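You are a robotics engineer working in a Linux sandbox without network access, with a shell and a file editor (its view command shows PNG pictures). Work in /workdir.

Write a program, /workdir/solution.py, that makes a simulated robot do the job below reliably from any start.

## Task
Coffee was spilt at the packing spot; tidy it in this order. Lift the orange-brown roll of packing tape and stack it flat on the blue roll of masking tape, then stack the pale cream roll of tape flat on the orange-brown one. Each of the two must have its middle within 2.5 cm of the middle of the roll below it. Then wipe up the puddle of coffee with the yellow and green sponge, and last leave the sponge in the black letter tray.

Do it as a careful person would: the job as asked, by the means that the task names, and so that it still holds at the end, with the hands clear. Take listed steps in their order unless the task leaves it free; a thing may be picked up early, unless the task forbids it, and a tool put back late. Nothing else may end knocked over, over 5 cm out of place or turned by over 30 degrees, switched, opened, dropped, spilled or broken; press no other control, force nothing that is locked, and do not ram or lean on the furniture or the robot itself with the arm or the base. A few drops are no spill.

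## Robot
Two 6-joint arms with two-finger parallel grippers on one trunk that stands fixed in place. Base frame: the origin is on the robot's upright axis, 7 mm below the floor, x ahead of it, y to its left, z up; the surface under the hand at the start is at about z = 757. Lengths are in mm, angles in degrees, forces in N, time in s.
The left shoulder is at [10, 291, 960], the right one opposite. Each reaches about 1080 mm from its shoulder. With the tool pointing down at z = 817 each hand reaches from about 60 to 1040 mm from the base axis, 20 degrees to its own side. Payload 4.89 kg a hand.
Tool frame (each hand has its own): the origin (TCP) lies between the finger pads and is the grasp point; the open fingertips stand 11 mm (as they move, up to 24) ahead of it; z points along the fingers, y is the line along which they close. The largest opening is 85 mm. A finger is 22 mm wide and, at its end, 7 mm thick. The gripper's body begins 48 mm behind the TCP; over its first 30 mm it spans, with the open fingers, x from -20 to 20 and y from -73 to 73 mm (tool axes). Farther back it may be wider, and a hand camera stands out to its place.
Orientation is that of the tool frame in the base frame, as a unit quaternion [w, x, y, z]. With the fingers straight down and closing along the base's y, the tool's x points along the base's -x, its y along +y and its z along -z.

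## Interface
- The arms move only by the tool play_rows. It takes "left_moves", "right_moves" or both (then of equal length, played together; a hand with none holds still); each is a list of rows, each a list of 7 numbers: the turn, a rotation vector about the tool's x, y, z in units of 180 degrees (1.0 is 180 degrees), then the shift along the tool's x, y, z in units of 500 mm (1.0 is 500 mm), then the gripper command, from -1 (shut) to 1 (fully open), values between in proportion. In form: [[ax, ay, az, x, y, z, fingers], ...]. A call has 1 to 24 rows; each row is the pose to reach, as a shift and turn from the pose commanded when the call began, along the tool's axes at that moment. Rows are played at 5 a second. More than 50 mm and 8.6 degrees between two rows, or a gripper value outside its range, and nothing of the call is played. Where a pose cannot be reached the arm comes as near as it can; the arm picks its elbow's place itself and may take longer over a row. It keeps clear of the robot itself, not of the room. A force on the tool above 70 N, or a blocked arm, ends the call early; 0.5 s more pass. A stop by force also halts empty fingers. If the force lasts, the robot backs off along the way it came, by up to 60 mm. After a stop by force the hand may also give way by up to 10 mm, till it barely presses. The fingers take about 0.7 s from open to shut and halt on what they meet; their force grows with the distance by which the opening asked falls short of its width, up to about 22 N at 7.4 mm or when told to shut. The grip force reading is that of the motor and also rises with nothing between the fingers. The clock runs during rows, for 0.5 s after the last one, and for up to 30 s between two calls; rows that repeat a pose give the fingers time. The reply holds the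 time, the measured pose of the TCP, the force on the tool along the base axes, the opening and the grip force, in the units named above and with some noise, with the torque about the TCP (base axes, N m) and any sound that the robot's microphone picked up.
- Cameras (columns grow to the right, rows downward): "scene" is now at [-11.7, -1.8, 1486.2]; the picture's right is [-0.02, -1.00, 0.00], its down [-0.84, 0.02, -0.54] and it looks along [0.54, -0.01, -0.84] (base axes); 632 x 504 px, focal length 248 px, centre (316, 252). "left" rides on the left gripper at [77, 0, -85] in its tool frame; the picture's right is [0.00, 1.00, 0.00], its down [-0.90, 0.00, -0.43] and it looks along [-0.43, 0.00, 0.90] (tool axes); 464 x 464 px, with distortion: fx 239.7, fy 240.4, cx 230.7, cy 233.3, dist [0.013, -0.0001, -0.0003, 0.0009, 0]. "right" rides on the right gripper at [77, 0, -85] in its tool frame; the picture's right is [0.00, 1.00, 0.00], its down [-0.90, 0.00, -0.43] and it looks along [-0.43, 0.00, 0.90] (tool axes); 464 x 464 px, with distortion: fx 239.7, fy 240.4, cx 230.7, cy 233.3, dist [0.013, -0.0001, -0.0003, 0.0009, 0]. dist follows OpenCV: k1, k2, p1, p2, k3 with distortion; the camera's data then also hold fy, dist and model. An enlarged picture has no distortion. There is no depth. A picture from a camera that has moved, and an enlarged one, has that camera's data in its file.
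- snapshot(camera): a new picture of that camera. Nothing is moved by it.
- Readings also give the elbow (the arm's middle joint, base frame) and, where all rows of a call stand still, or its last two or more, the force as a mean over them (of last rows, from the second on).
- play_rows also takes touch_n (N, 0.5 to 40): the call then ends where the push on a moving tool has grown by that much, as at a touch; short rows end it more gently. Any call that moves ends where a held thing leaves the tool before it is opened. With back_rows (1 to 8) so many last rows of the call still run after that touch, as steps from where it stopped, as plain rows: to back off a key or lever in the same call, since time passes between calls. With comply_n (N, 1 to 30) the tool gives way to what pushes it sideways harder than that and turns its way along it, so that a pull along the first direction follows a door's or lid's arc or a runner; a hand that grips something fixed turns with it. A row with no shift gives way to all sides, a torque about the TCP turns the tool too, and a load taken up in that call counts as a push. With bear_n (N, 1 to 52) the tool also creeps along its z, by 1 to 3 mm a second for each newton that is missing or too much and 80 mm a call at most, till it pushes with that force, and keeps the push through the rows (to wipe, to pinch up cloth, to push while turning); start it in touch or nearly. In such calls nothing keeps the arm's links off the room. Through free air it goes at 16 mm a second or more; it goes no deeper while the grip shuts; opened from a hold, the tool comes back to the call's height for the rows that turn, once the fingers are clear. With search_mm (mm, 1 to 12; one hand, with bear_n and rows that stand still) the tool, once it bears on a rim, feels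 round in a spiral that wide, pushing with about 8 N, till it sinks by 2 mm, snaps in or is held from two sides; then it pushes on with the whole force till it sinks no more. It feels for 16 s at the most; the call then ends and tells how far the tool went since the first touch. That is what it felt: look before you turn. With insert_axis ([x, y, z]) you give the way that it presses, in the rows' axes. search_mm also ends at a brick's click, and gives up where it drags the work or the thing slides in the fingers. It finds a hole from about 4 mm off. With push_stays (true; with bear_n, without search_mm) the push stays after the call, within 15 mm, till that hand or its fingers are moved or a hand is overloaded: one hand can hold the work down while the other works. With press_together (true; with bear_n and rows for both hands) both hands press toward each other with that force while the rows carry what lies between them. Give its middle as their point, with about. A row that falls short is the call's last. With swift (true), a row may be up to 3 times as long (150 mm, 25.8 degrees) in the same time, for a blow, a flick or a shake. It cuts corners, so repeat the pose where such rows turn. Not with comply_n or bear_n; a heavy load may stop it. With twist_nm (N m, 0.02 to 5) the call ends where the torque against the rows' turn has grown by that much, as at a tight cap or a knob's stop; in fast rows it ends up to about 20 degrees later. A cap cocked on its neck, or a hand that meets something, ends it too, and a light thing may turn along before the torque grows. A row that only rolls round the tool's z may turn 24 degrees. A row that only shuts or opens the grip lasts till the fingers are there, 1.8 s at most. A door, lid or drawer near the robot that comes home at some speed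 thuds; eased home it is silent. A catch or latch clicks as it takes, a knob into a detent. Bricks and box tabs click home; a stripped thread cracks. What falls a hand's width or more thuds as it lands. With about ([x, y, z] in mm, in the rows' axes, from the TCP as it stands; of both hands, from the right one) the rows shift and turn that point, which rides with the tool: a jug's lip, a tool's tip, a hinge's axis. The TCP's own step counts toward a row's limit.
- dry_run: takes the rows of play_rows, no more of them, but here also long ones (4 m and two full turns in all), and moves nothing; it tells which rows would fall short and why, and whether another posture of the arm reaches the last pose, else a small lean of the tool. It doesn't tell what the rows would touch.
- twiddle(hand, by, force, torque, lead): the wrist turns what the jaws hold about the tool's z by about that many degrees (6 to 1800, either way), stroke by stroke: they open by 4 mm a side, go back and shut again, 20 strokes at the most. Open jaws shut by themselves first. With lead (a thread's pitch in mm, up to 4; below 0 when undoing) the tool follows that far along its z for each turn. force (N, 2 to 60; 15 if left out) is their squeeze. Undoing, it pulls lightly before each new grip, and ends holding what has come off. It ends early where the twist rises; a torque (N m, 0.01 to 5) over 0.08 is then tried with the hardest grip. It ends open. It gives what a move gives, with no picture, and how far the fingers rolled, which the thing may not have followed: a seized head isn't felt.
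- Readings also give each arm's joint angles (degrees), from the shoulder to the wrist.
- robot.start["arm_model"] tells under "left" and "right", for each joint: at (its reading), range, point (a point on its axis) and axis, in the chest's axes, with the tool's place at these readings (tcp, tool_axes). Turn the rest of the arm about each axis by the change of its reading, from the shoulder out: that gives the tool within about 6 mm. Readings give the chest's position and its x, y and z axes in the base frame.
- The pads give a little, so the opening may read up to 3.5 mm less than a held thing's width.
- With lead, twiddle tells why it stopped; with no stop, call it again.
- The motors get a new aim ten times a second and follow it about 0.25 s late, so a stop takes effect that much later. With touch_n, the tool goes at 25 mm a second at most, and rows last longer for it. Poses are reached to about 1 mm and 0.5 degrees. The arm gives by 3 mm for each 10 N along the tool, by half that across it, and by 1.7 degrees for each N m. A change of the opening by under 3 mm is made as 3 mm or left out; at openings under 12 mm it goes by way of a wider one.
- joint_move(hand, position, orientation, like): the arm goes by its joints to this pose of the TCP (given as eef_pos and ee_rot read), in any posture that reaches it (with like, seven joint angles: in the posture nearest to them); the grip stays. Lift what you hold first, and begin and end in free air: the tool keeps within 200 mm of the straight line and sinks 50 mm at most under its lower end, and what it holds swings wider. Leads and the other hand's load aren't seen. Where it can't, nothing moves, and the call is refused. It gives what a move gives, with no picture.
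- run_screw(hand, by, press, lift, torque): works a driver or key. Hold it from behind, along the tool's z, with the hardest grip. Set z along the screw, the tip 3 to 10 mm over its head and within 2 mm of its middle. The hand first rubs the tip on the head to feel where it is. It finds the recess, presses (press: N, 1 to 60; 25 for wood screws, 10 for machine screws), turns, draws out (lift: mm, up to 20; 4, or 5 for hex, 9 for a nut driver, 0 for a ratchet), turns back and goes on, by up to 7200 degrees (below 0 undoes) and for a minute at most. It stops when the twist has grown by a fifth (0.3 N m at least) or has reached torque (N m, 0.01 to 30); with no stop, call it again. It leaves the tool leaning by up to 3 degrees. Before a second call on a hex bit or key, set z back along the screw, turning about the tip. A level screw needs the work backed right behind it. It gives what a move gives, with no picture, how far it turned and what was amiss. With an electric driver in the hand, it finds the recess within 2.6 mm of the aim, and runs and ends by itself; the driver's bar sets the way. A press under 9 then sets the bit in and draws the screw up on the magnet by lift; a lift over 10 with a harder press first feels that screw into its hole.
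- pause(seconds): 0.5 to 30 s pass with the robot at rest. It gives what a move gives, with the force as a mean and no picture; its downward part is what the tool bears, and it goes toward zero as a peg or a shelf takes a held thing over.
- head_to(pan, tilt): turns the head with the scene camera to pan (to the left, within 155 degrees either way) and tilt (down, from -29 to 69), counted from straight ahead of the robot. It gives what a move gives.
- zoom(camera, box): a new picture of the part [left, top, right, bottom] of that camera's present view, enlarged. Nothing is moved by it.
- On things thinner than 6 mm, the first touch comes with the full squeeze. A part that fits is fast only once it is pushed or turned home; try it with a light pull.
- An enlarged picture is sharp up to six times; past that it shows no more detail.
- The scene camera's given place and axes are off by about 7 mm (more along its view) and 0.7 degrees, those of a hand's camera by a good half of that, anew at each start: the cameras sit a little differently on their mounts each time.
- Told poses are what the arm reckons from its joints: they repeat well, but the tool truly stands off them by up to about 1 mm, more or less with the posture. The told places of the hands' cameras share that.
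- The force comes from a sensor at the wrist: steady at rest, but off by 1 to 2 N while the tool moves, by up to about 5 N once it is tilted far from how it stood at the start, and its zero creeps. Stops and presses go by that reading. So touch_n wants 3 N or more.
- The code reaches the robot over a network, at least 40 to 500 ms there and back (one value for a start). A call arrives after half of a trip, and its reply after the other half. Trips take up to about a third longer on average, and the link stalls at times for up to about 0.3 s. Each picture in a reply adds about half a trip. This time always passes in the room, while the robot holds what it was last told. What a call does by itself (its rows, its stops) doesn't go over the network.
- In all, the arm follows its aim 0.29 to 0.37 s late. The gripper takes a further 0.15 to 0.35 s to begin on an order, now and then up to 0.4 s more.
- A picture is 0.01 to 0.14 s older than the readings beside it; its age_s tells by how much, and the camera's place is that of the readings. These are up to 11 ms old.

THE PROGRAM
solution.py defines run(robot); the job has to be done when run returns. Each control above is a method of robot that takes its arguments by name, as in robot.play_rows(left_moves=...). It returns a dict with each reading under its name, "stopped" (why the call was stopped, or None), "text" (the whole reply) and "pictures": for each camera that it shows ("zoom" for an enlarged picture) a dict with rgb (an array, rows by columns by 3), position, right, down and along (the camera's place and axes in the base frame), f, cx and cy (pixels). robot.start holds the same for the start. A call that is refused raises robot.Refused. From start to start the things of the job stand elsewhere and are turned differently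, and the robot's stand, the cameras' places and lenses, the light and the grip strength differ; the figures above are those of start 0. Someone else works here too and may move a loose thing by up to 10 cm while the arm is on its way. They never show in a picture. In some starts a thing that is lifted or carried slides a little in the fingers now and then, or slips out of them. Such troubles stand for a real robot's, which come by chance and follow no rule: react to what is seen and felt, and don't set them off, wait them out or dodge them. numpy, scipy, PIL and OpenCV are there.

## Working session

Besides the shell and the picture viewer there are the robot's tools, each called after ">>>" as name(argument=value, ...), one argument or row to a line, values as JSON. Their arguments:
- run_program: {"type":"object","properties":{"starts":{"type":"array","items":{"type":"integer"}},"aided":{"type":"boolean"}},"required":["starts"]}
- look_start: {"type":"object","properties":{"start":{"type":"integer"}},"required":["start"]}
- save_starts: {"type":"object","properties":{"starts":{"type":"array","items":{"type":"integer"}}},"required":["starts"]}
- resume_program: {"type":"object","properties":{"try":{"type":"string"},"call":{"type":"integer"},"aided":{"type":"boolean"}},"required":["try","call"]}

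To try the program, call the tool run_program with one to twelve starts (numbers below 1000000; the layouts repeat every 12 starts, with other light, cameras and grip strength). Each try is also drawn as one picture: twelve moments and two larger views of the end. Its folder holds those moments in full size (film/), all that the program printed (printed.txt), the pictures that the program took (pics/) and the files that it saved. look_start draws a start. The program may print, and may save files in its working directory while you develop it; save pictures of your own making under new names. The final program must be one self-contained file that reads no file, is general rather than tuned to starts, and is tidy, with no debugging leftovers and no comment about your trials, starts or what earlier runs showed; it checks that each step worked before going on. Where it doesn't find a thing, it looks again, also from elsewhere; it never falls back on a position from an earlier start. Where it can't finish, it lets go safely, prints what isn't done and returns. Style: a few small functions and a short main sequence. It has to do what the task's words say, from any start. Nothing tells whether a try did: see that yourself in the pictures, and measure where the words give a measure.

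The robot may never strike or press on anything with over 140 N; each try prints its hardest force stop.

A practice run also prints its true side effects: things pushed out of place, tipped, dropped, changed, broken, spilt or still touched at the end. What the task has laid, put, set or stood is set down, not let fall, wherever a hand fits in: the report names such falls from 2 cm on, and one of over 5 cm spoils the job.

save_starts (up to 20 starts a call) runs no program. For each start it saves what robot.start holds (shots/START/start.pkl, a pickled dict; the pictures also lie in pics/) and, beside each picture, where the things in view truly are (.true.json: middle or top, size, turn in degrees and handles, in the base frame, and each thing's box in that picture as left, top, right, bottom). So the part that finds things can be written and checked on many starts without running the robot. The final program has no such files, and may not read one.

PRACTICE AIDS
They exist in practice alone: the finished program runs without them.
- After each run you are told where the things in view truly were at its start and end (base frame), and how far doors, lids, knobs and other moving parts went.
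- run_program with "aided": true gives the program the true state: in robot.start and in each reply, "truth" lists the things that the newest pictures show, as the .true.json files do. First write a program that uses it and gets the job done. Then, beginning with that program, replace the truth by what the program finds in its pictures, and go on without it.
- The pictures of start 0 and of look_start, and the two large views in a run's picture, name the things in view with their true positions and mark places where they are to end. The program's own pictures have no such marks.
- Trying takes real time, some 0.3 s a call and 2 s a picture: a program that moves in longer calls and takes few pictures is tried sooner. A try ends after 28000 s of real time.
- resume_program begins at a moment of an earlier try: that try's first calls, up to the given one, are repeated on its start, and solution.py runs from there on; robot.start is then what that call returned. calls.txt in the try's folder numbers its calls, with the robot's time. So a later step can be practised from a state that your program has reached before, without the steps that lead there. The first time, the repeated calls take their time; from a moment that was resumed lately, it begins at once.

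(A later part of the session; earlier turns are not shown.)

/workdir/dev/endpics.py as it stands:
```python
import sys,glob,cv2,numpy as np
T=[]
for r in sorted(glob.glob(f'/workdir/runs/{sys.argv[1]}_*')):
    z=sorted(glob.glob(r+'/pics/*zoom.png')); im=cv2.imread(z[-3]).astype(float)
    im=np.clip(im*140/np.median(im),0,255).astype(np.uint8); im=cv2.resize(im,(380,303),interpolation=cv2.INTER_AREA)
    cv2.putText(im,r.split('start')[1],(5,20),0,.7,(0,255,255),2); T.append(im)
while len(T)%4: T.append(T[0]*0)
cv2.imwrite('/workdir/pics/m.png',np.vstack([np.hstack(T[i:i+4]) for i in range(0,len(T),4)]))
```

View /workdir/pics/m.png

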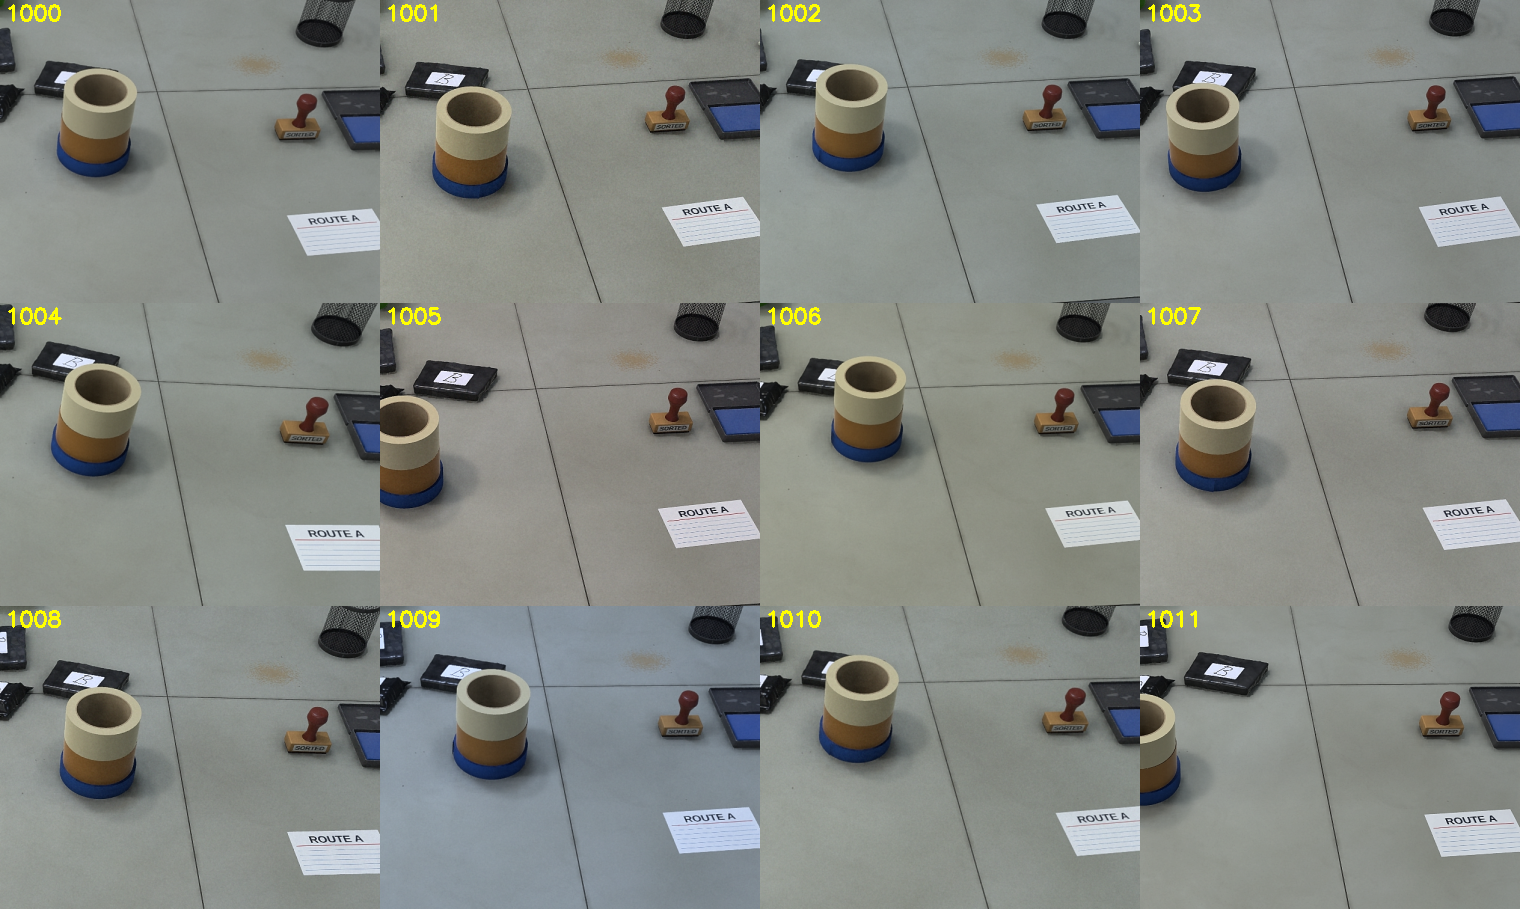

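>>> run_program(
  starts=[20012,20113,20214,20315,20416,20517,20618,20719,20820,20921,21022,21123],
)

```text
start 20012: the program ran to its end; ended at 181 s after 97 calls; force stops 0; side effects: none; picture: runs/015_start20012/film.png
truly, at the start (base frame, mm): roll of packing tape middle [592.0, -237.0, 771.0], turned -94.0 degrees; masking tape middle [766.0, -217.0, 760.0], turned 67.0 degrees; roll of packing tape middle [505.0, -44.0, 771.0], turned -2.0 degrees; sponge middle [633.0, -401.0, 763.0]; docket tray middle [590.0, 226.0, 780.0], turned 173.0 degrees; docket middle [580.0, -528.0, 747.0], turned -91.0 degrees; docket middle [567.0, -687.0, 747.0], turned -98.0 degrees; 13 by 6 by 4 cm bundled parcel middle [799.0, 266.0, 769.0], turned -66.0 degrees; 10 by 8 by 4 cm soft parcel middle [861.0, 109.0, 765.0], turned -59.0 degrees; rubber stamp middle [789.0, -545.0, 785.0], turned -95.0 degrees; 9 by 9 by 4 cm bundled parcel middle [903.0, 23.0, 773.0], turned -18.0 degrees; 11 by 7 by 5 cm bundled parcel middle [867.0, 327.0, 776.0], turned -148.0 degrees; ink pad middle [809.0, -677.0, 755.0], turned -95.0 degrees; marker pen middle [526.0, -835.0, 756.0], turned -20.0 degrees; 9 by 7 by 4 cm soft parcel middle [947.0, 165.0, 780.0], turned -27.0 degrees
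truly, at the end (base frame, mm): roll of packing tape middle [766.0, -216.0, 796.0], turned -123.0 degrees; masking tape middle [766.0, -217.0, 760.0], turned 67.0 degrees; roll of packing tape middle [766.0, -216.0, 844.0], turned -47.0 degrees; sponge middle [597.0, 211.0, 767.0]; docket tray middle [590.0, 226.0, 780.0], turned 173.0 degrees; docket middle [580.0, -528.0, 747.0], turned -91.0 degrees; docket middle [567.0, -687.0, 747.0], turned -98.0 degrees; marker pen middle [526.0, -835.0, 756.0], turned -20.0 degrees; rubber stamp middle [789.0, -545.0, 785.0], turned -95.0 degrees
truly, parts that move: top drawer slides from 0 (shut) to 315 (open) mm: 0 at the start, 0 to 0 on the way, 0 at the end
Next: stack the orange-brown roll on the blue one
Next: stack the cream roll on the orange-brown one
Next: wipe up the coffee
Next: leave the sponge in the tray
All done.

start 20113: the program ran to its end; ended at 199 s after 107 calls; force stops 0; side effects: none; picture: runs/015_start20113/film.png
truly, at the start (base frame, mm): roll of packing tape middle [599.0, -113.0, 781.0], turned 166.0 degrees; masking tape middle [821.0, -80.0, 770.0], turned 179.0 degrees; roll of packing tape middle [643.0, 48.0, 781.0], turned 8.0 degrees; sponge middle [755.0, -393.0, 774.0]; docket tray middle [625.0, 332.0, 790.0], turned 1.0 degrees; docket middle [667.0, -387.0, 758.0], turned -85.0 degrees; docket middle [670.0, -547.0, 758.0], turned -92.0 degrees; rubber stamp middle [877.0, -382.0, 795.0], turned -89.0 degrees; marker pen middle [644.0, -698.0, 766.0], turned -14.0 degrees; ink pad middle [909.0, -512.0, 765.0], turned -89.0 degrees; marker pen middle [655.0, -758.0, 766.0], turned 7.0 degrees; 10 by 8 by 4 cm soft parcel middle [881.0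, 275.0, 775.0], turned -53.0 degrees; 13 by 6 by 4 cm bundled parcel middle [803.0, 425.0, 779.0], turned -61.0 degrees; 9 by 9 by 4 cm bundled parcel middle [931.0, 194.0, 783.0], turned -12.0 degrees; tape dispenser middle [914.0, -682.0, 793.0], turned 1.0 degrees
truly, at the end (base frame, mm): roll of packing tape middle [819.0, -80.0, 806.0], turned 134.0 degrees; masking tape middle [821.0, -80.0, 770.0], turned 179.0 degrees; roll of packing tape middle [819.0, -79.0, 854.0], turned -21.0 degrees; sponge middle [594.0, 284.0, 778.0]; docket tray middle [625.0, 332.0, 790.0], turned 1.0 degrees; docket middle [670.0, -547.0, 758.0], turned -92.0 degrees; marker pen middle [644.0, -698.0, 766.0], turned -14.0 degrees; docket middle [667.0, -387.0, 758.0], turned -85.0 degrees; marker pen middle [655.0, -758.0, 766.0], turned 7.0 degrees
truly, parts that move: top drawer slides from 0 (shut) to 315 (open) mm: 0 at the start, 0 to 0 on the way, 0 at the end; stapler arm turns from 0 (shut) to 9 (open) degrees: -0 at the start, -0 to -0 on the way, -0 at the end; second drawer slides from 0 (shut) to 315 (open) mm: 0 at the start, 0 to 0 on the way, 0 at the end
Next: stack the orange-brown roll on the blue one
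Setback: the orange-brown roll is no longer where it was
Next: stack the orange-brown roll on the blue one
Next: stack the cream roll on the orange-brown one
Next: wipe up the coffee
Next: leave the sponge in the tray
All done.

start 20214: the program ran to its end; ended at 192 s after 98 calls; force stops 0; side effects: none; picture: runs/015_start20214/film.png
truly, at the start (base frame, mm): roll of packing tape middle [665.0, -115.0, 772.0], turned 9.0 degrees; masking tape middle [854.0, -73.0, 761.0], turned -144.0 degrees; roll of packing tape middle [589.0, 18.0, 772.0], turned 167.0 degrees; sponge middle [580.0, -301.0, 765.0]; docket tray middle [613.0, 304.0, 781.0], turned 5.0 degrees; docket middle [698.0, -412.0, 749.0], turned -81.0 degrees; 10 by 8 by 4 cm soft parcel middle [872.0, 262.0, 766.0], turned -50.0 degrees
truly, at the end (base frame, mm): roll of packing tape middle [854.0, -74.0, 797.0], turned -23.0 degrees; masking tape middle [854.0, -73.0, 761.0], turned -144.0 degrees; roll of packing tape middle [852.0, -70.0, 845.0], turned 21.0 degrees; sponge middle [587.0, 288.0, 769.0]; docket tray middle [613.0, 304.0, 781.0], turned 5.0 degrees; docket middle [712.0, -571.0, 749.0], turned -88.0 degrees; docket middle [698.0, -412.0, 749.0], turned -81.0 degrees; marker pen middle [694.0, -723.0, 757.0], turned -10.0 degrees
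truly, parts that move: top drawer slides from 0 (shut) to 315 (open) mm: 0 at the start, 0 to 0 on the way, 0 at the end
Next: stack the orange-brown roll on the blue one
Next: stack the cream roll on the orange-brown one
Next: wipe up the coffee
Next: leave the sponge in the tray
All done.

start 20315: the program ran to its end; ended at 192 s after 97 calls; force stops 0; side effects: none; picture: runs/015_start20315/film.png
truly, at the start (base frame, mm): roll of packing tape middle [551.0, -156.0, 775.0], turned 93.0 degrees; masking tape middle [716.0, -79.0, 764.0], turned -93.0 degrees; roll of packing tape middle [484.0, -10.0, 775.0], turned 69.0 degrees; sponge middle [602.0, -300.0, 767.0]; docket tray middle [527.0, 273.0, 784.0], turned 4.0 degrees; docket middle [603.0, -444.0, 751.0], turned -82.0 degrees; 10 by 8 by 4 cm soft parcel middle [786.0, 228.0, 769.0], turned -50.0 degrees; rubber stamp middle [813.0, -429.0, 789.0], turned -86.0 degrees; 13 by 6 by 4 cm bundled parcel middle [701.0, 374.0, 773.0], turned -58.0 degrees; 9 by 9 by 4 cm bundled parcel middle [840.0, 149.0, 777.0], turned -9.0 degrees; docket middle [614.0, -603.0, 751.0], turned -89.0 degrees; 10 by 6 by 3 cm soft parcel middle [870.0, 52.0, 765.0], turned -20.0 degrees; 9 by 7 by 4 cm soft parcel middle [863.0, 296.0, 784.0], turned -19.0 degrees; ink pad middle [851.0, -557.0, 759.0], turned -86.0 degrees; 15 by 10 by 3 cm soft parcel middle [885.0, 224.0, 766.0], turned -76.0 degrees; 11 by 7 by 5 cm bundled parcel middle [759.0, 445.0, 780.0], turned -139.0 degrees
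truly, at the end (base frame, mm): roll of packing tape middle [715.0, -79.0, 800.0], turned 69.0 degrees; masking tape middle [716.0, -79.0, 764.0], turned -93.0 degrees; roll of packing tape middle [715.0, -78.0, 848.0], turned -6.0 degrees; sponge middle [522.0, 272.0, 771.0]; docket tray middle [527.0, 273.0, 784.0], turned 4.0 degrees; docket middle [614.0, -603.0, 751.0], turned -89.0 degrees; docket middle [603.0, -444.0, 751.0], turned -82.0 degrees; marker pen middle [595.0, -755.0, 760.0], turned -11.0 degrees; marker pen middle [609.0, -814.0, 760.0], turned 10.0 degrees; 10 by 3 by 7 cm boxed parcel middle [732.0, 505.0, 784.0], turned -156.0 degrees
truly, parts that move: top drawer slides from 0 (shut) to 315 (open) mm: 0 at the start, 0 to 0 on the way, 0 at the end
Next: stack the orange-brown roll on the blue one
Next: stack the cream roll on the orange-brown one
Next: wipe up the coffee
Next: leave the sponge in the tray
All done.

start 20416: the program ran to its end; ended at 197 s after 97 calls; force stops 0; side effects: none; picture: runs/015_start20416/film.png
truly, at the start (base frame, mm): roll of packing tape middle [651.0, -182.0, 774.0], turned 104.0 degrees; masking tape middle [849.0, -136.0, 763.0], turned 108.0 degrees; roll of packing tape middle [668.0, -6.0, 774.0], turned -97.0 degrees; sponge middle [617.0, -324.0, 767.0]; docket tray middle [629.0, 248.0, 783.0], turned 2.0 degrees; docket middle [684.0, -471.0, 751.0], turned -84.0 degrees; docket middle [690.0, -630.0, 751.0], turned -91.0 degrees; rubber stamp middle [893.0, -462.0, 788.0], turned -88.0 degrees; 10 by 8 by 4 cm soft parcel middle [886.0, 195.0, 768.0], turned -52.0 degrees; 13 by 6 by 4 cm bundled parcel middle [806.0, 344.0, 772.0], turned -60.0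 degrees
truly, at the end (base frame, mm): roll of packing tape middle [848.0, -135.0, 799.0], turned 74.0 degrees; masking tape middle [849.0, -136.0, 763.0], turned 108.0 degrees; roll of packing tape middle [848.0, -136.0, 847.0], turned -127.0 degrees; sponge middle [622.0, 242.0, 771.0]; docket tray middle [629.0, 248.0, 783.0], turned 2.0 degrees; docket middle [684.0, -471.0, 751.0], turned -84.0 degrees; docket middle [690.0, -630.0, 751.0], turned -91.0 degrees; marker pen middle [666.0, -782.0, 759.0], turned -13.0 degrees
truly, parts that move: top drawer slides from 0 (shut) to 315 (open) mm: 0 at the start, 0 to 0 on the way, 0 at the end
Next: stack the orange-brown roll on the blue one
Next: stack the cream roll on the orange-brown one
Next: wipe up the coffee
Next: leave the sponge in the tray
All done.

start 20517: the program ran to its end; ended at 210 s after 98 calls; force stops 0; side effects: none; picture: runs/015_start20517/film.png
truly, at the start (base frame, mm): roll of packing tape middle [556.0, -69.0, 775.0], turned 146.0 degrees; masking tape middle [754.0, 76.0, 763.0], turned -175.0 degrees; roll of packing tape middle [552.0, 73.0, 775.0], turned -86.0 degrees; sponge middle [671.0, -223.0, 767.0]; docket tray middle [588.0, 354.0, 783.0], turned 5.0 degrees; docket middle [671.0, -361.0, 751.0], turned -81.0 degrees; docket middle [684.0, -521.0, 751.0], turned -88.0 degrees; rubber stamp middle [881.0, -344.0, 789.0], turned -85.0 degrees; 10 by 8 by 4 cm soft parcel middle [847.0, 312.0, 769.0], turned -50.0 degrees; 13 by 6 by 4 cm bundled parcel middle [761.0, 458.0, 773.0], turned -57.0 degrees; ink pad middle [921.0, -471.0, 759.0], turned -85.0 degrees; 9 by 9 by 4 cm bundled parcel middle [902.0, 234.0, 776.0], turned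 -8.0 degrees; marker pen middle [666.0, -673.0, 760.0], turned -10.0 degrees; 9 by 7 by 4 cm soft parcel middle [923.0, 381.0, 784.0], turned -18.0 degrees; 11 by 7 by 5 cm bundled parcel middle [818.0, 529.0, 779.0], turned -138.0 degrees; 15 by 10 by 3 cm soft parcel middle [946.0, 310.0, 766.0], turned -75.0 degrees
truly, at the end (base frame, mm): roll of packing tape middle [754.0, 77.0, 800.0], turned 115.0 degrees; masking tape middle [754.0, 76.0, 763.0], turned -175.0 degrees; roll of packing tape middle [753.0, 76.0, 848.0], turned -141.0 degrees; sponge middle [567.0, 307.0, 771.0]; docket tray middle [588.0, 354.0, 783.0], turned 5.0 degrees; docket middle [684.0, -521.0, 751.0], turned -88.0 degrees; marker pen middle [666.0, -673.0, 760.0], turned -10.0 degrees; docket middle [671.0, -361.0, 751.0], turned -81.0 degrees; marker pen middle [681.0, -732.0, 760.0], turned 11.0 degrees
truly, parts that move: top drawer slides from 0 (shut) to 315 (open) mm: 0 at the start, 0 to 0 on the way, 0 at the end
Next: stack the orange-brown roll on the blue one
Next: stack the cream roll on the orange-brown one
Next: wipe up the coffee
Next: leave the sponge in the tray
All done.

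start 20618: the program ran to its end; ended at 209 s after 110 calls; force stops 0; side effects: none; picture: runs/015_start20618/film.png
truly, at the start (base frame, mm): roll of packing tape middle [542.0, -242.0, 773.0], turned -30.0 degrees; masking tape middle [774.0, -109.0, 762.0], turned -136.0 degrees; roll of packing tape middle [518.0, -53.0, 773.0], turned -106.0 degrees; sponge middle [463.0, -380.0, 766.0]; docket tray middle [533.0, 266.0, 782.0], turned 3.0 degrees; docket middle [592.0, -452.0, 749.0], turned -83.0 degrees; docket middle [599.0, -612.0, 749.0], turned -90.0 degrees; rubber stamp middle [802.0, -442.0, 787.0], turned -87.0 degrees; ink pad middle [837.0, -570.0, 757.0], turned -87.0 degrees; marker pen middle [576.0, -763.0, 758.0], turned -12.0 degrees; 10 by 8 by 4 cm soft parcel middle [791.0, 215.0, 767.0], turned -52.0 degrees; 9 by 9 by 4 cm bundled parcel middle [843.0, 135.0, 775.0], turned -10.0 degrees; marker pen middle [589.0, -822.0, 758.0], turned 9.0 degrees; 13 by 6 by 4 cm bundled parcel middle [710.0, 364.0, 771.0], turned -59.0 degrees; tape dispenser middle [846.0, -740.0, 785.0], turned 3.0 degrees; 10 by 6 by 3 cm soft parcel middle [871.0, 37.0, 763.0], turned -21.0 degrees
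truly, at the end (base frame, mm): roll of packing tape middle [773.0, -108.0, 798.0], turned -60.0 degrees; masking tape middle [774.0, -109.0, 762.0], turned -136.0 degrees; roll of packing tape middle [773.0, -108.0, 846.0], turned -155.0 degrees; sponge middle [519.0, 278.0, 770.0]; docket tray middle [533.0, 266.0, 782.0], turned 3.0 degrees; docket middle [599.0, -612.0, 749.0], turned -90.0 degrees; docket middle [592.0, -452.0, 749.0], turned -83.0 degrees; marker pen middle [576.0, -763.0, 758.0], turned -12.0 degrees; marker pen middle [589.0, -822.0, 758.0], turned 9.0 degrees; 10 by 3 by 7 cm boxed parcel middle [743.0, 494.0, 782.0], turned -157.0 degrees
truly, parts that move: stapler arm turns from 0 (shut) to 9 (open) degrees: -0 at the start, -0 to -0 on the way, -0 at the end; top drawer slides from 0 (shut) to 315 (open) mm: 0 at the start, 0 to 0 on the way, 0 at the end; second drawer slides from 0 (shut) to 315 (open) mm: 0 at the start, 0 to 0 on the way, 0 at the end
Next: stack the orange-brown roll on the blue one
Next: stack the cream roll on the orange-brown one
Setback: the cream roll is no longer where it was
Next: stack the cream roll on the orange-brown one
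Next: wipe up the coffee
Next: leave the sponge in the tray
All done.

start 20719: the program ran to its end; ended at 263 s after 119 calls; force stops 0; side effects: none; picture: runs/015_start20719/film.png
truly, at the start (base frame, mm): roll of packing tape middle [516.0, -99.0, 778.0], turned -13.0 degrees; masking tape middle [767.0, 17.0, 766.0], turned -55.0 degrees; roll of packing tape middle [591.0, 75.0, 778.0], turned 162.0 degrees; sponge middle [656.0, -189.0, 770.0]; docket tray middle [559.0, 350.0, 786.0], turned 5.0 degrees; docket middle [648.0, -365.0, 754.0], turned -81.0 degrees; 10 by 8 by 4 cm soft parcel middle [818.0, 310.0, 772.0], turned -49.0 degrees; 13 by 6 by 4 cm bundled parcel middle [731.0, 455.0, 776.0], turned -57.0 degrees; 9 by 9 by 4 cm bundled parcel middle [874.0, 232.0, 779.0], turned -8.0 degrees; rubber stamp middle [857.0, -346.0, 792.0], turned -85.0 degrees; 9 by 7 by 4 cm soft parcel middle [894.0, 379.0, 787.0], turned -18.0 degrees; docket middle [663.0, -525.0, 754.0], turned -88.0 degrees; 15 by 10 by 3 cm soft parcel middle [917.0, 308.0, 769.0], turned -75.0 degrees; 10 by 6 by 3 cm soft parcel middle [906.0, 135.0, 768.0], turned -19.0 degrees; 11 by 7 by 5 cm bundled parcel middle [788.0, 526.0, 782.0], turned -138.0 degrees; 11 by 7 by 3 cm soft parcel middle [834.0, 491.0, 767.0], turned -128.0 degrees
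truly, at the end (base frame, mm): roll of packing tape middle [766.0, 17.0, 803.0], turned -58.0 degrees; masking tape middle [767.0, 17.0, 766.0], turned -55.0 degrees; roll of packing tape middle [765.0, 17.0, 851.0], turned 132.0 degrees; sponge middle [530.0, 328.0, 774.0]; docket tray middle [559.0, 350.0, 786.0], turned 5.0 degrees; docket middle [663.0, -525.0, 754.0], turned -88.0 degrees; marker pen middle [646.0, -677.0, 763.0], turned -10.0 degrees; docket middle [648.0, -365.0, 754.0], turned -81.0 degrees; marker pen middle [661.0, -735.0, 763.0], turned 11.0 degrees; 13 by 6 by 4 cm bundled parcel middle [731.0, 455.0, 776.0], turned -57.0 degrees
truly, parts that move: top drawer slides from 0 (shut) to 315 (open) mm: 0 at the start, 0 to 0 on the way, 0 at the end
Next: stack the orange-brown roll on the blue one
Next: stack the cream roll on the orange-brown one
Next: wipe up the coffee
Next: leave the sponge in the tray
All done.

start 20820: the program ran to its end; ended at 214 s after 97 calls; force stops 0; side effects: none; picture: runs/015_start20820/film.png
truly, at the start (base frame, mm): roll of packing tape middle [540.0, -151.0, 779.0], turned -101.0 degrees; masking tape middle [785.0, -135.0, 768.0], turned 45.0 degrees; roll of packing tape middle [576.0, -8.0, 779.0], turned 69.0 degrees; sponge middle [514.0, -372.0, 771.0]; docket tray middle [637.0, 267.0, 788.0], turned -3.0 degrees; docket middle [626.0, -453.0, 755.0], turned -89.0 degrees; docket middle [618.0, -613.0, 755.0], turned -96.0 degrees; rubber stamp middle [836.0, -464.0, 793.0], turned -93.0 degrees; 13 by 6 by 4 cm bundled parcel middle [823.0, 347.0, 777.0], turned -65.0 degrees; 10 by 8 by 4 cm soft parcel middle [889.0, 191.0, 773.0], turned -57.0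 degrees
truly, at the end (base frame, mm): roll of packing tape middle [785.0, -134.0, 804.0], turned -131.0 degrees; masking tape middle [785.0, -135.0, 768.0], turned 45.0 degrees; roll of packing tape middle [786.0, -134.0, 852.0], turned 24.0 degrees; sponge middle [625.0, 255.0, 775.0]; docket tray middle [637.0, 267.0, 788.0], turned -3.0 degrees; docket middle [618.0, -613.0, 755.0], turned -96.0 degrees; docket middle [626.0, -453.0, 755.0], turned -89.0 degrees; marker pen middle [580.0, -761.0, 764.0], turned -18.0 degrees; marker pen middle [587.0, -822.0, 764.0], turned 3.0 degrees
truly, parts that move: top drawer slides from 0 (shut) to 315 (open) mm: 0 at the start, 0 to 0 on the way, 0 at the end; second drawer slides from 0 (shut) to 315 (open) mm: 0 at the start, 0 to 0 on the way, 0 at the end
Next: stack the orange-brown roll on the blue one
Next: stack the cream roll on the orange-brown one
Next: wipe up the coffee
Next: leave the sponge in the tray
All done.

start 20921: the program ran to its end; ended at 205 s after 96 calls; force stops 0; side effects: none; picture: runs/015_start20921/film.png
truly, at the start (base frame, mm): roll of packing tape middle [666.0, -139.0, 768.0], turned 171.0 degrees; masking tape middle [799.0, -72.0, 757.0], turned -79.0 degrees; roll of packing tape middle [543.0, -4.0, 768.0], turned 179.0 degrees; sponge middle [727.0, -279.0, 760.0]; docket tray middle [592.0, 294.0, 777.0], turned 7.0 degrees; 10 by 8 by 4 cm soft parcel middle [852.0, 263.0, 762.0], turned -48.0 degrees; 13 by 6 by 4 cm bundled parcel middle [761.0, 405.0, 766.0], turned -55.0 degrees; 9 by 9 by 4 cm bundled parcel middle [910.0, 187.0, 770.0], turned -6.0 degrees; 9 by 7 by 4 cm soft parcel middle [925.0, 335.0, 777.0], turned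 -16.0 degrees; 15 by 10 by 3 cm soft parcel middle [951.0, 264.0, 759.0], turned -73.0 degrees; 10 by 6 by 3 cm soft parcel middle [946.0, 91.0, 758.0], turned -17.0 degrees; 11 by 7 by 5 cm bundled parcel middle [815.0, 478.0, 773.0], turned -136.0 degrees; 11 by 7 by 3 cm soft parcel middle [863.0, 444.0, 757.0], turned -126.0 degrees; docket middle [704.0, -417.0, 744.0], turned -79.0 degrees; 10 by 3 by 7 cm boxed parcel middle [784.0, 537.0, 777.0], turned -153.0 degrees; 14 by 6 by 1 cm boxed parcel middle [968.0, 404.0, 749.0], turned -122.0 degrees
truly, at the end (base frame, mm): roll of packing tape middle [798.0, -71.0, 793.0], turned 145.0 degrees; masking tape middle [799.0, -72.0, 757.0], turned -79.0 degrees; roll of packing tape middle [798.0, -70.0, 841.0], turned 119.0 degrees; sponge middle [594.0, 284.0, 764.0]; docket tray middle [592.0, 294.0, 777.0], turned 7.0 degrees; docket middle [723.0, -576.0, 744.0], turned -86.0 degrees; docket middle [704.0, -417.0, 744.0], turned -79.0 degrees; marker pen middle [711.0, -729.0, 753.0], turned -8.0 degrees
truly, parts that move: top drawer slides from 0 (shut) to 315 (open) mm: 0 at the start, 0 to 0 on the way, 0 at the end
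Next: stack the orange-brown roll on the blue one
Next: stack the cream roll on the orange-brown one
Next: wipe up the coffee
Next: leave the sponge in the tray
All done.

start 21022: the program ran to its end; ended at 192 s after 98 calls; force stops 0; side effects: none; picture: runs/015_start21022/film.png
truly, at the start (base frame, mm): roll of packing tape middle [581.0, -135.0, 777.0], turned 173.0 degrees; masking tape middle [871.0, -84.0, 765.0], turned -165.0 degrees; roll of packing tape middle [562.0, 19.0, 777.0], turned 97.0 degrees; sponge middle [807.0, -355.0, 769.0]; docket tray middle [579.0, 367.0, 785.0], turned -172.0 degrees; docket middle [695.0, -407.0, 753.0], turned -81.0 degrees; 13 by 6 by 4 cm bundled parcel middle [785.0, 412.0, 775.0], turned -57.0 degrees; 10 by 8 by 4 cm soft parcel middle [871.0, 266.0, 771.0], turned -50.0 degrees; docket middle [708.0, -567.0, 753.0], turned -88.0 degrees; rubber stamp middle [904.0, -390.0, 791.0], turned -85.0 degrees; 9 by 9 by 4 cm bundled parcel middle [926.0, 188.0, 779.0], turned -8.0 degrees; 11 by 7 by 5 cm bundled parcel middle [842.0, 483.0, 782.0], turned -139.0 degrees; 9 by 7 by 4 cm soft parcel middle [947.0, 335.0, 786.0], turned -18.0 degrees; 11 by 7 by 3 cm soft parcel middle [889.0, 447.0, 766.0], turned -128.0 degrees; 15 by 10 by 3 cm soft parcel middle [970.0, 263.0, 768.0], turned -75.0 degrees; 10 by 3 by 7 cm boxed parcel middle [815.0, 543.0, 786.0], turned -155.0 degrees
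truly, at the end (base frame, mm): roll of packing tape middle [870.0, -83.0, 802.0], turned 143.0 degrees; masking tape middle [871.0, -84.0, 765.0], turned -165.0 degrees; roll of packing tape middle [870.0, -82.0, 850.0], turned 53.0 degrees; sponge middle [554.0, 316.0, 773.0]; docket tray middle [579.0, 367.0, 786.0], turned -172.0 degrees; docket middle [708.0, -567.0, 753.0], turned -88.0 degrees; docket middle [695.0, -407.0, 753.0], turned -81.0 degrees; marker pen middle [690.0, -719.0, 762.0], turned -10.0 degrees
truly, parts that move: top drawer slides from 0 (shut) to 315 (open) mm: 0 at the start, 0 to 0 on the way, 0 at the end; stapler arm turns from 0 (shut) to 9 (open) degrees: -0 at the start, -0 to -0 on the way, -0 at the end; second drawer slides from 0 (shut) to 315 (open) mm: 0 at the start, 0 to 0 on the way, 0 at the end
Next: stack the orange-brown roll on the blue one
Next: stack the cream roll on the orange-brown one
Next: wipe up the coffee
Next: leave the sponge in the tray
All done.

start 21123: the program ran to its end; ended at 210 s after 97 calls; force stops 0; side effects: none; picture: runs/015_start21123/film.png
truly, at the start (base frame, mm): roll of packing tape middle [495.0, -90.0, 782.0], turned 47.0 degrees; masking tape middle [703.0, 77.0, 771.0], turned -176.0 degrees; roll of packing tape middle [519.0, 55.0, 782.0], turned 175.0 degrees; sponge middle [538.0, -258.0, 774.0]; docket tray middle [541.0, 402.0, 791.0], turned -176.0 degrees; docket middle [597.0, -396.0, 758.0], turned -85.0 degrees; 13 by 6 by 4 cm bundled parcel middle [744.0, 414.0, 780.0], turned -61.0 degrees; 10 by 8 by 4 cm soft parcel middle [820.0, 263.0, 776.0], turned -54.0 degrees; 9 by 9 by 4 cm bundled parcel middle [869.0, 181.0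, 784.0], turned -12.0 degrees; 9 by 7 by 4 cm soft parcel middle [901.0, 327.0, 791.0], turned -22.0 degrees; 11 by 7 by 5 cm bundled parcel middle [806.0, 481.0, 787.0], turned -142.0 degrees; rubber stamp middle [807.0, -394.0, 796.0], turned -89.0 degrees; 11 by 7 by 3 cm soft parcel middle [850.0, 442.0, 771.0], turned -132.0 degrees; 15 by 10 by 3 cm soft parcel middle [919.0, 254.0, 773.0], turned -79.0 degrees; docket middle [599.0, -556.0, 758.0], turned -92.0 degrees; 10 by 6 by 3 cm soft parcel middle [894.0, 82.0, 772.0], turned -24.0 degrees
truly, at the end (base frame, mm): roll of packing tape middle [702.0, 77.0, 807.0], turned -14.0 degrees; masking tape middle [703.0, 77.0, 771.0], turned -176.0 degrees; roll of packing tape middle [701.0, 77.0, 855.0], turned 115.0 degrees; sponge middle [521.0, 332.0, 778.0]; docket tray middle [541.0, 402.0, 791.0], turned -176.0 degrees; docket middle [599.0, -556.0, 758.0], turned -92.0 degrees; marker pen middle [571.0, -707.0, 767.0], turned -14.0 degrees; docket middle [597.0, -396.0, 758.0], turned -85.0 degrees; marker pen middle [581.0, -767.0, 767.0], turned 7.0 degrees; stapler arm middle [634.0, -846.0, 799.0], turned to -0.0 degrees (shut 0.0, open 9.0)
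truly, parts that move: stapler arm turns from 0 (shut) to 9 (open) degrees: -0 at the start, -0 to -0 on the way, -0 at the end; top drawer slides from 0 (shut) to 315 (open) mm: 0 at the start, 0 to 0 on the way, 0 at the end
Next: stack the orange-brown roll on the blue one
Next: stack the cream roll on the orange-brown one
Next: wipe up the coffee
Next: leave the sponge in the tray
All done.
```

```bash
cd /workdir; awk '{printf "%s:%s:%s ", $1,$2,substr($4,1,4)}' runs/015_start20719/calls.txt; echo; ls runs/015_start20719/pics/*.png | xargs -n1 basename | tr '\n' ' '; python dev/endpics.py 015; cp pics/m.png pics/m2.png; python - <<'EOF'
import glob,cv2,numpy as np
fs=[f for f in sorted(glob.glob('/workdir/runs/015_start20719/pics/*.png')) if '/000_' not in f]
T=[]
for f in fs[-24:]:
    im=cv2.resize(cv2.imread(f),(253,202),interpolation=cv2.INTER_AREA); cv2.putText(im,f.split('/')[-1][:-4],(5,15),0,.5,(0,255,255),1); T.append(im)
cv2.imwrite('/workdir/pics/m.png',np.vstack([np.hstack(T[i:i+6]) for i in range(0,24,6)]))
EOF
```

```text
1:1.3:head 2:1.6:snap 3:5.0:play 4:8.7:play 5:8.9:zoom 6:9.2:zoom 7:13.6:play 8:13.8:snap 9:19.6:play 10:21.7:play 11:21.9:snap 12:27.5:play 13:29.3:play 14:29.5:snap 15:32.3:play 16:37.0:play 17:39.1:play 18:43.2:play 19:43.5:zoom 20:45.4:play 21:45.6:zoom 22:46.0:zoom 23:50.4:play 24:50.6:snap 25:54.1:play 26:54.3:snap 27:57.6:play 28:59.8:play 29:61.4:play 30:64.7:play 31:65.0:zoom 32:65.3:snap 33:67.4:play 34:72.8:play 35:73.0:zoom 36:75.0:play 37:76.8:play 38:78.3:play 39:83.5:play 40:83.7:zoom 41:84.2:zoom 42:84.5:zoom 43:89.6:play 44:89.8:snap 45:92.9:play 46:93.2:snap 47:96.6:play 48:98.7:play 49:100.6:play 50:103.4:play 51:103.7:zoom 52:104.0:snap 53:106.1:play 54:109.6:play 55:109.8:zoom 56:111.9:play 57:113.5:play 58:114.8:play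 59:120.1:play 60:120.3:zoom 61:120.8:zoom 62:121.2:zoom 63:121.7:zoom 64:122.0:zoom 65:126.4:play 66:126.7:snap 67:132.4:play 68:135.4:play 69:135.6:snap 70:139.1:play 71:141.8:play 72:144.2:play 73:147.8:play 74:153.3:play 75:155.0:play 76:160.5:play 77:166.2:play 78:171.6:play 79:174.2:play 80:174.3:zoom 81:174.8:zoom 82:175.2:zoom 83:175.6:zoom 84:176.5:zoom 85:178.2:play 86:183.7:play 87:186.0:play 88:186.2:snap 89:187.8:play 90:193.3:play 91:196.4:play 92:199.9:play 93:201.6:play 94:203.3:play 95:205.0:play 96:209.5:play 97:209.7:zoom 98:214.1:play 99:214.3:snap 100:220.1:play 101:223.0:play 102:223.2:snap 103:226.4:play 104:228.9:play 105:230.6:play 106:236.1:play 107:240.0:play 108:245.5:play 109:247.1:play 110:248.8:play 111:250.4:play 112:252.1:play 113:257.9:play 114:260.2:play 115:260.4:zoom 116:260.8:zoom 117:261.3:zoom 118:261.6:zoom 119:262.4:zoom 
000_left.png 000_right.png 000_scene.png 002_scene.png 006_zoom.png 007_zoom.png 009_right.png 014_right.png 018_right.png 025_zoom.png 027_zoom.png 028_zoom.png 031_right.png 033_right.png 040_zoom.png 041_right.png 045_zoom.png 052_zoom.png 053_zoom.png 054_zoom.png 057_right.png 059_right.png 066_zoom.png 067_right.png 071_zoom.png 077_zoom.png 078_zoom.png 079_zoom.png 080_zoom.png 081_zoom.png 084_right.png 088_right.png 102_zoom.png 103_zoom.png 104_zoom.png 106_zoom.png 107_zoom.png 112_right.png 123_zoom.png 125_right.png 129_right.png 144_zoom.png 145_zoom.png 146_zoom.png 147_zoom.png 148_zoom.png 
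```

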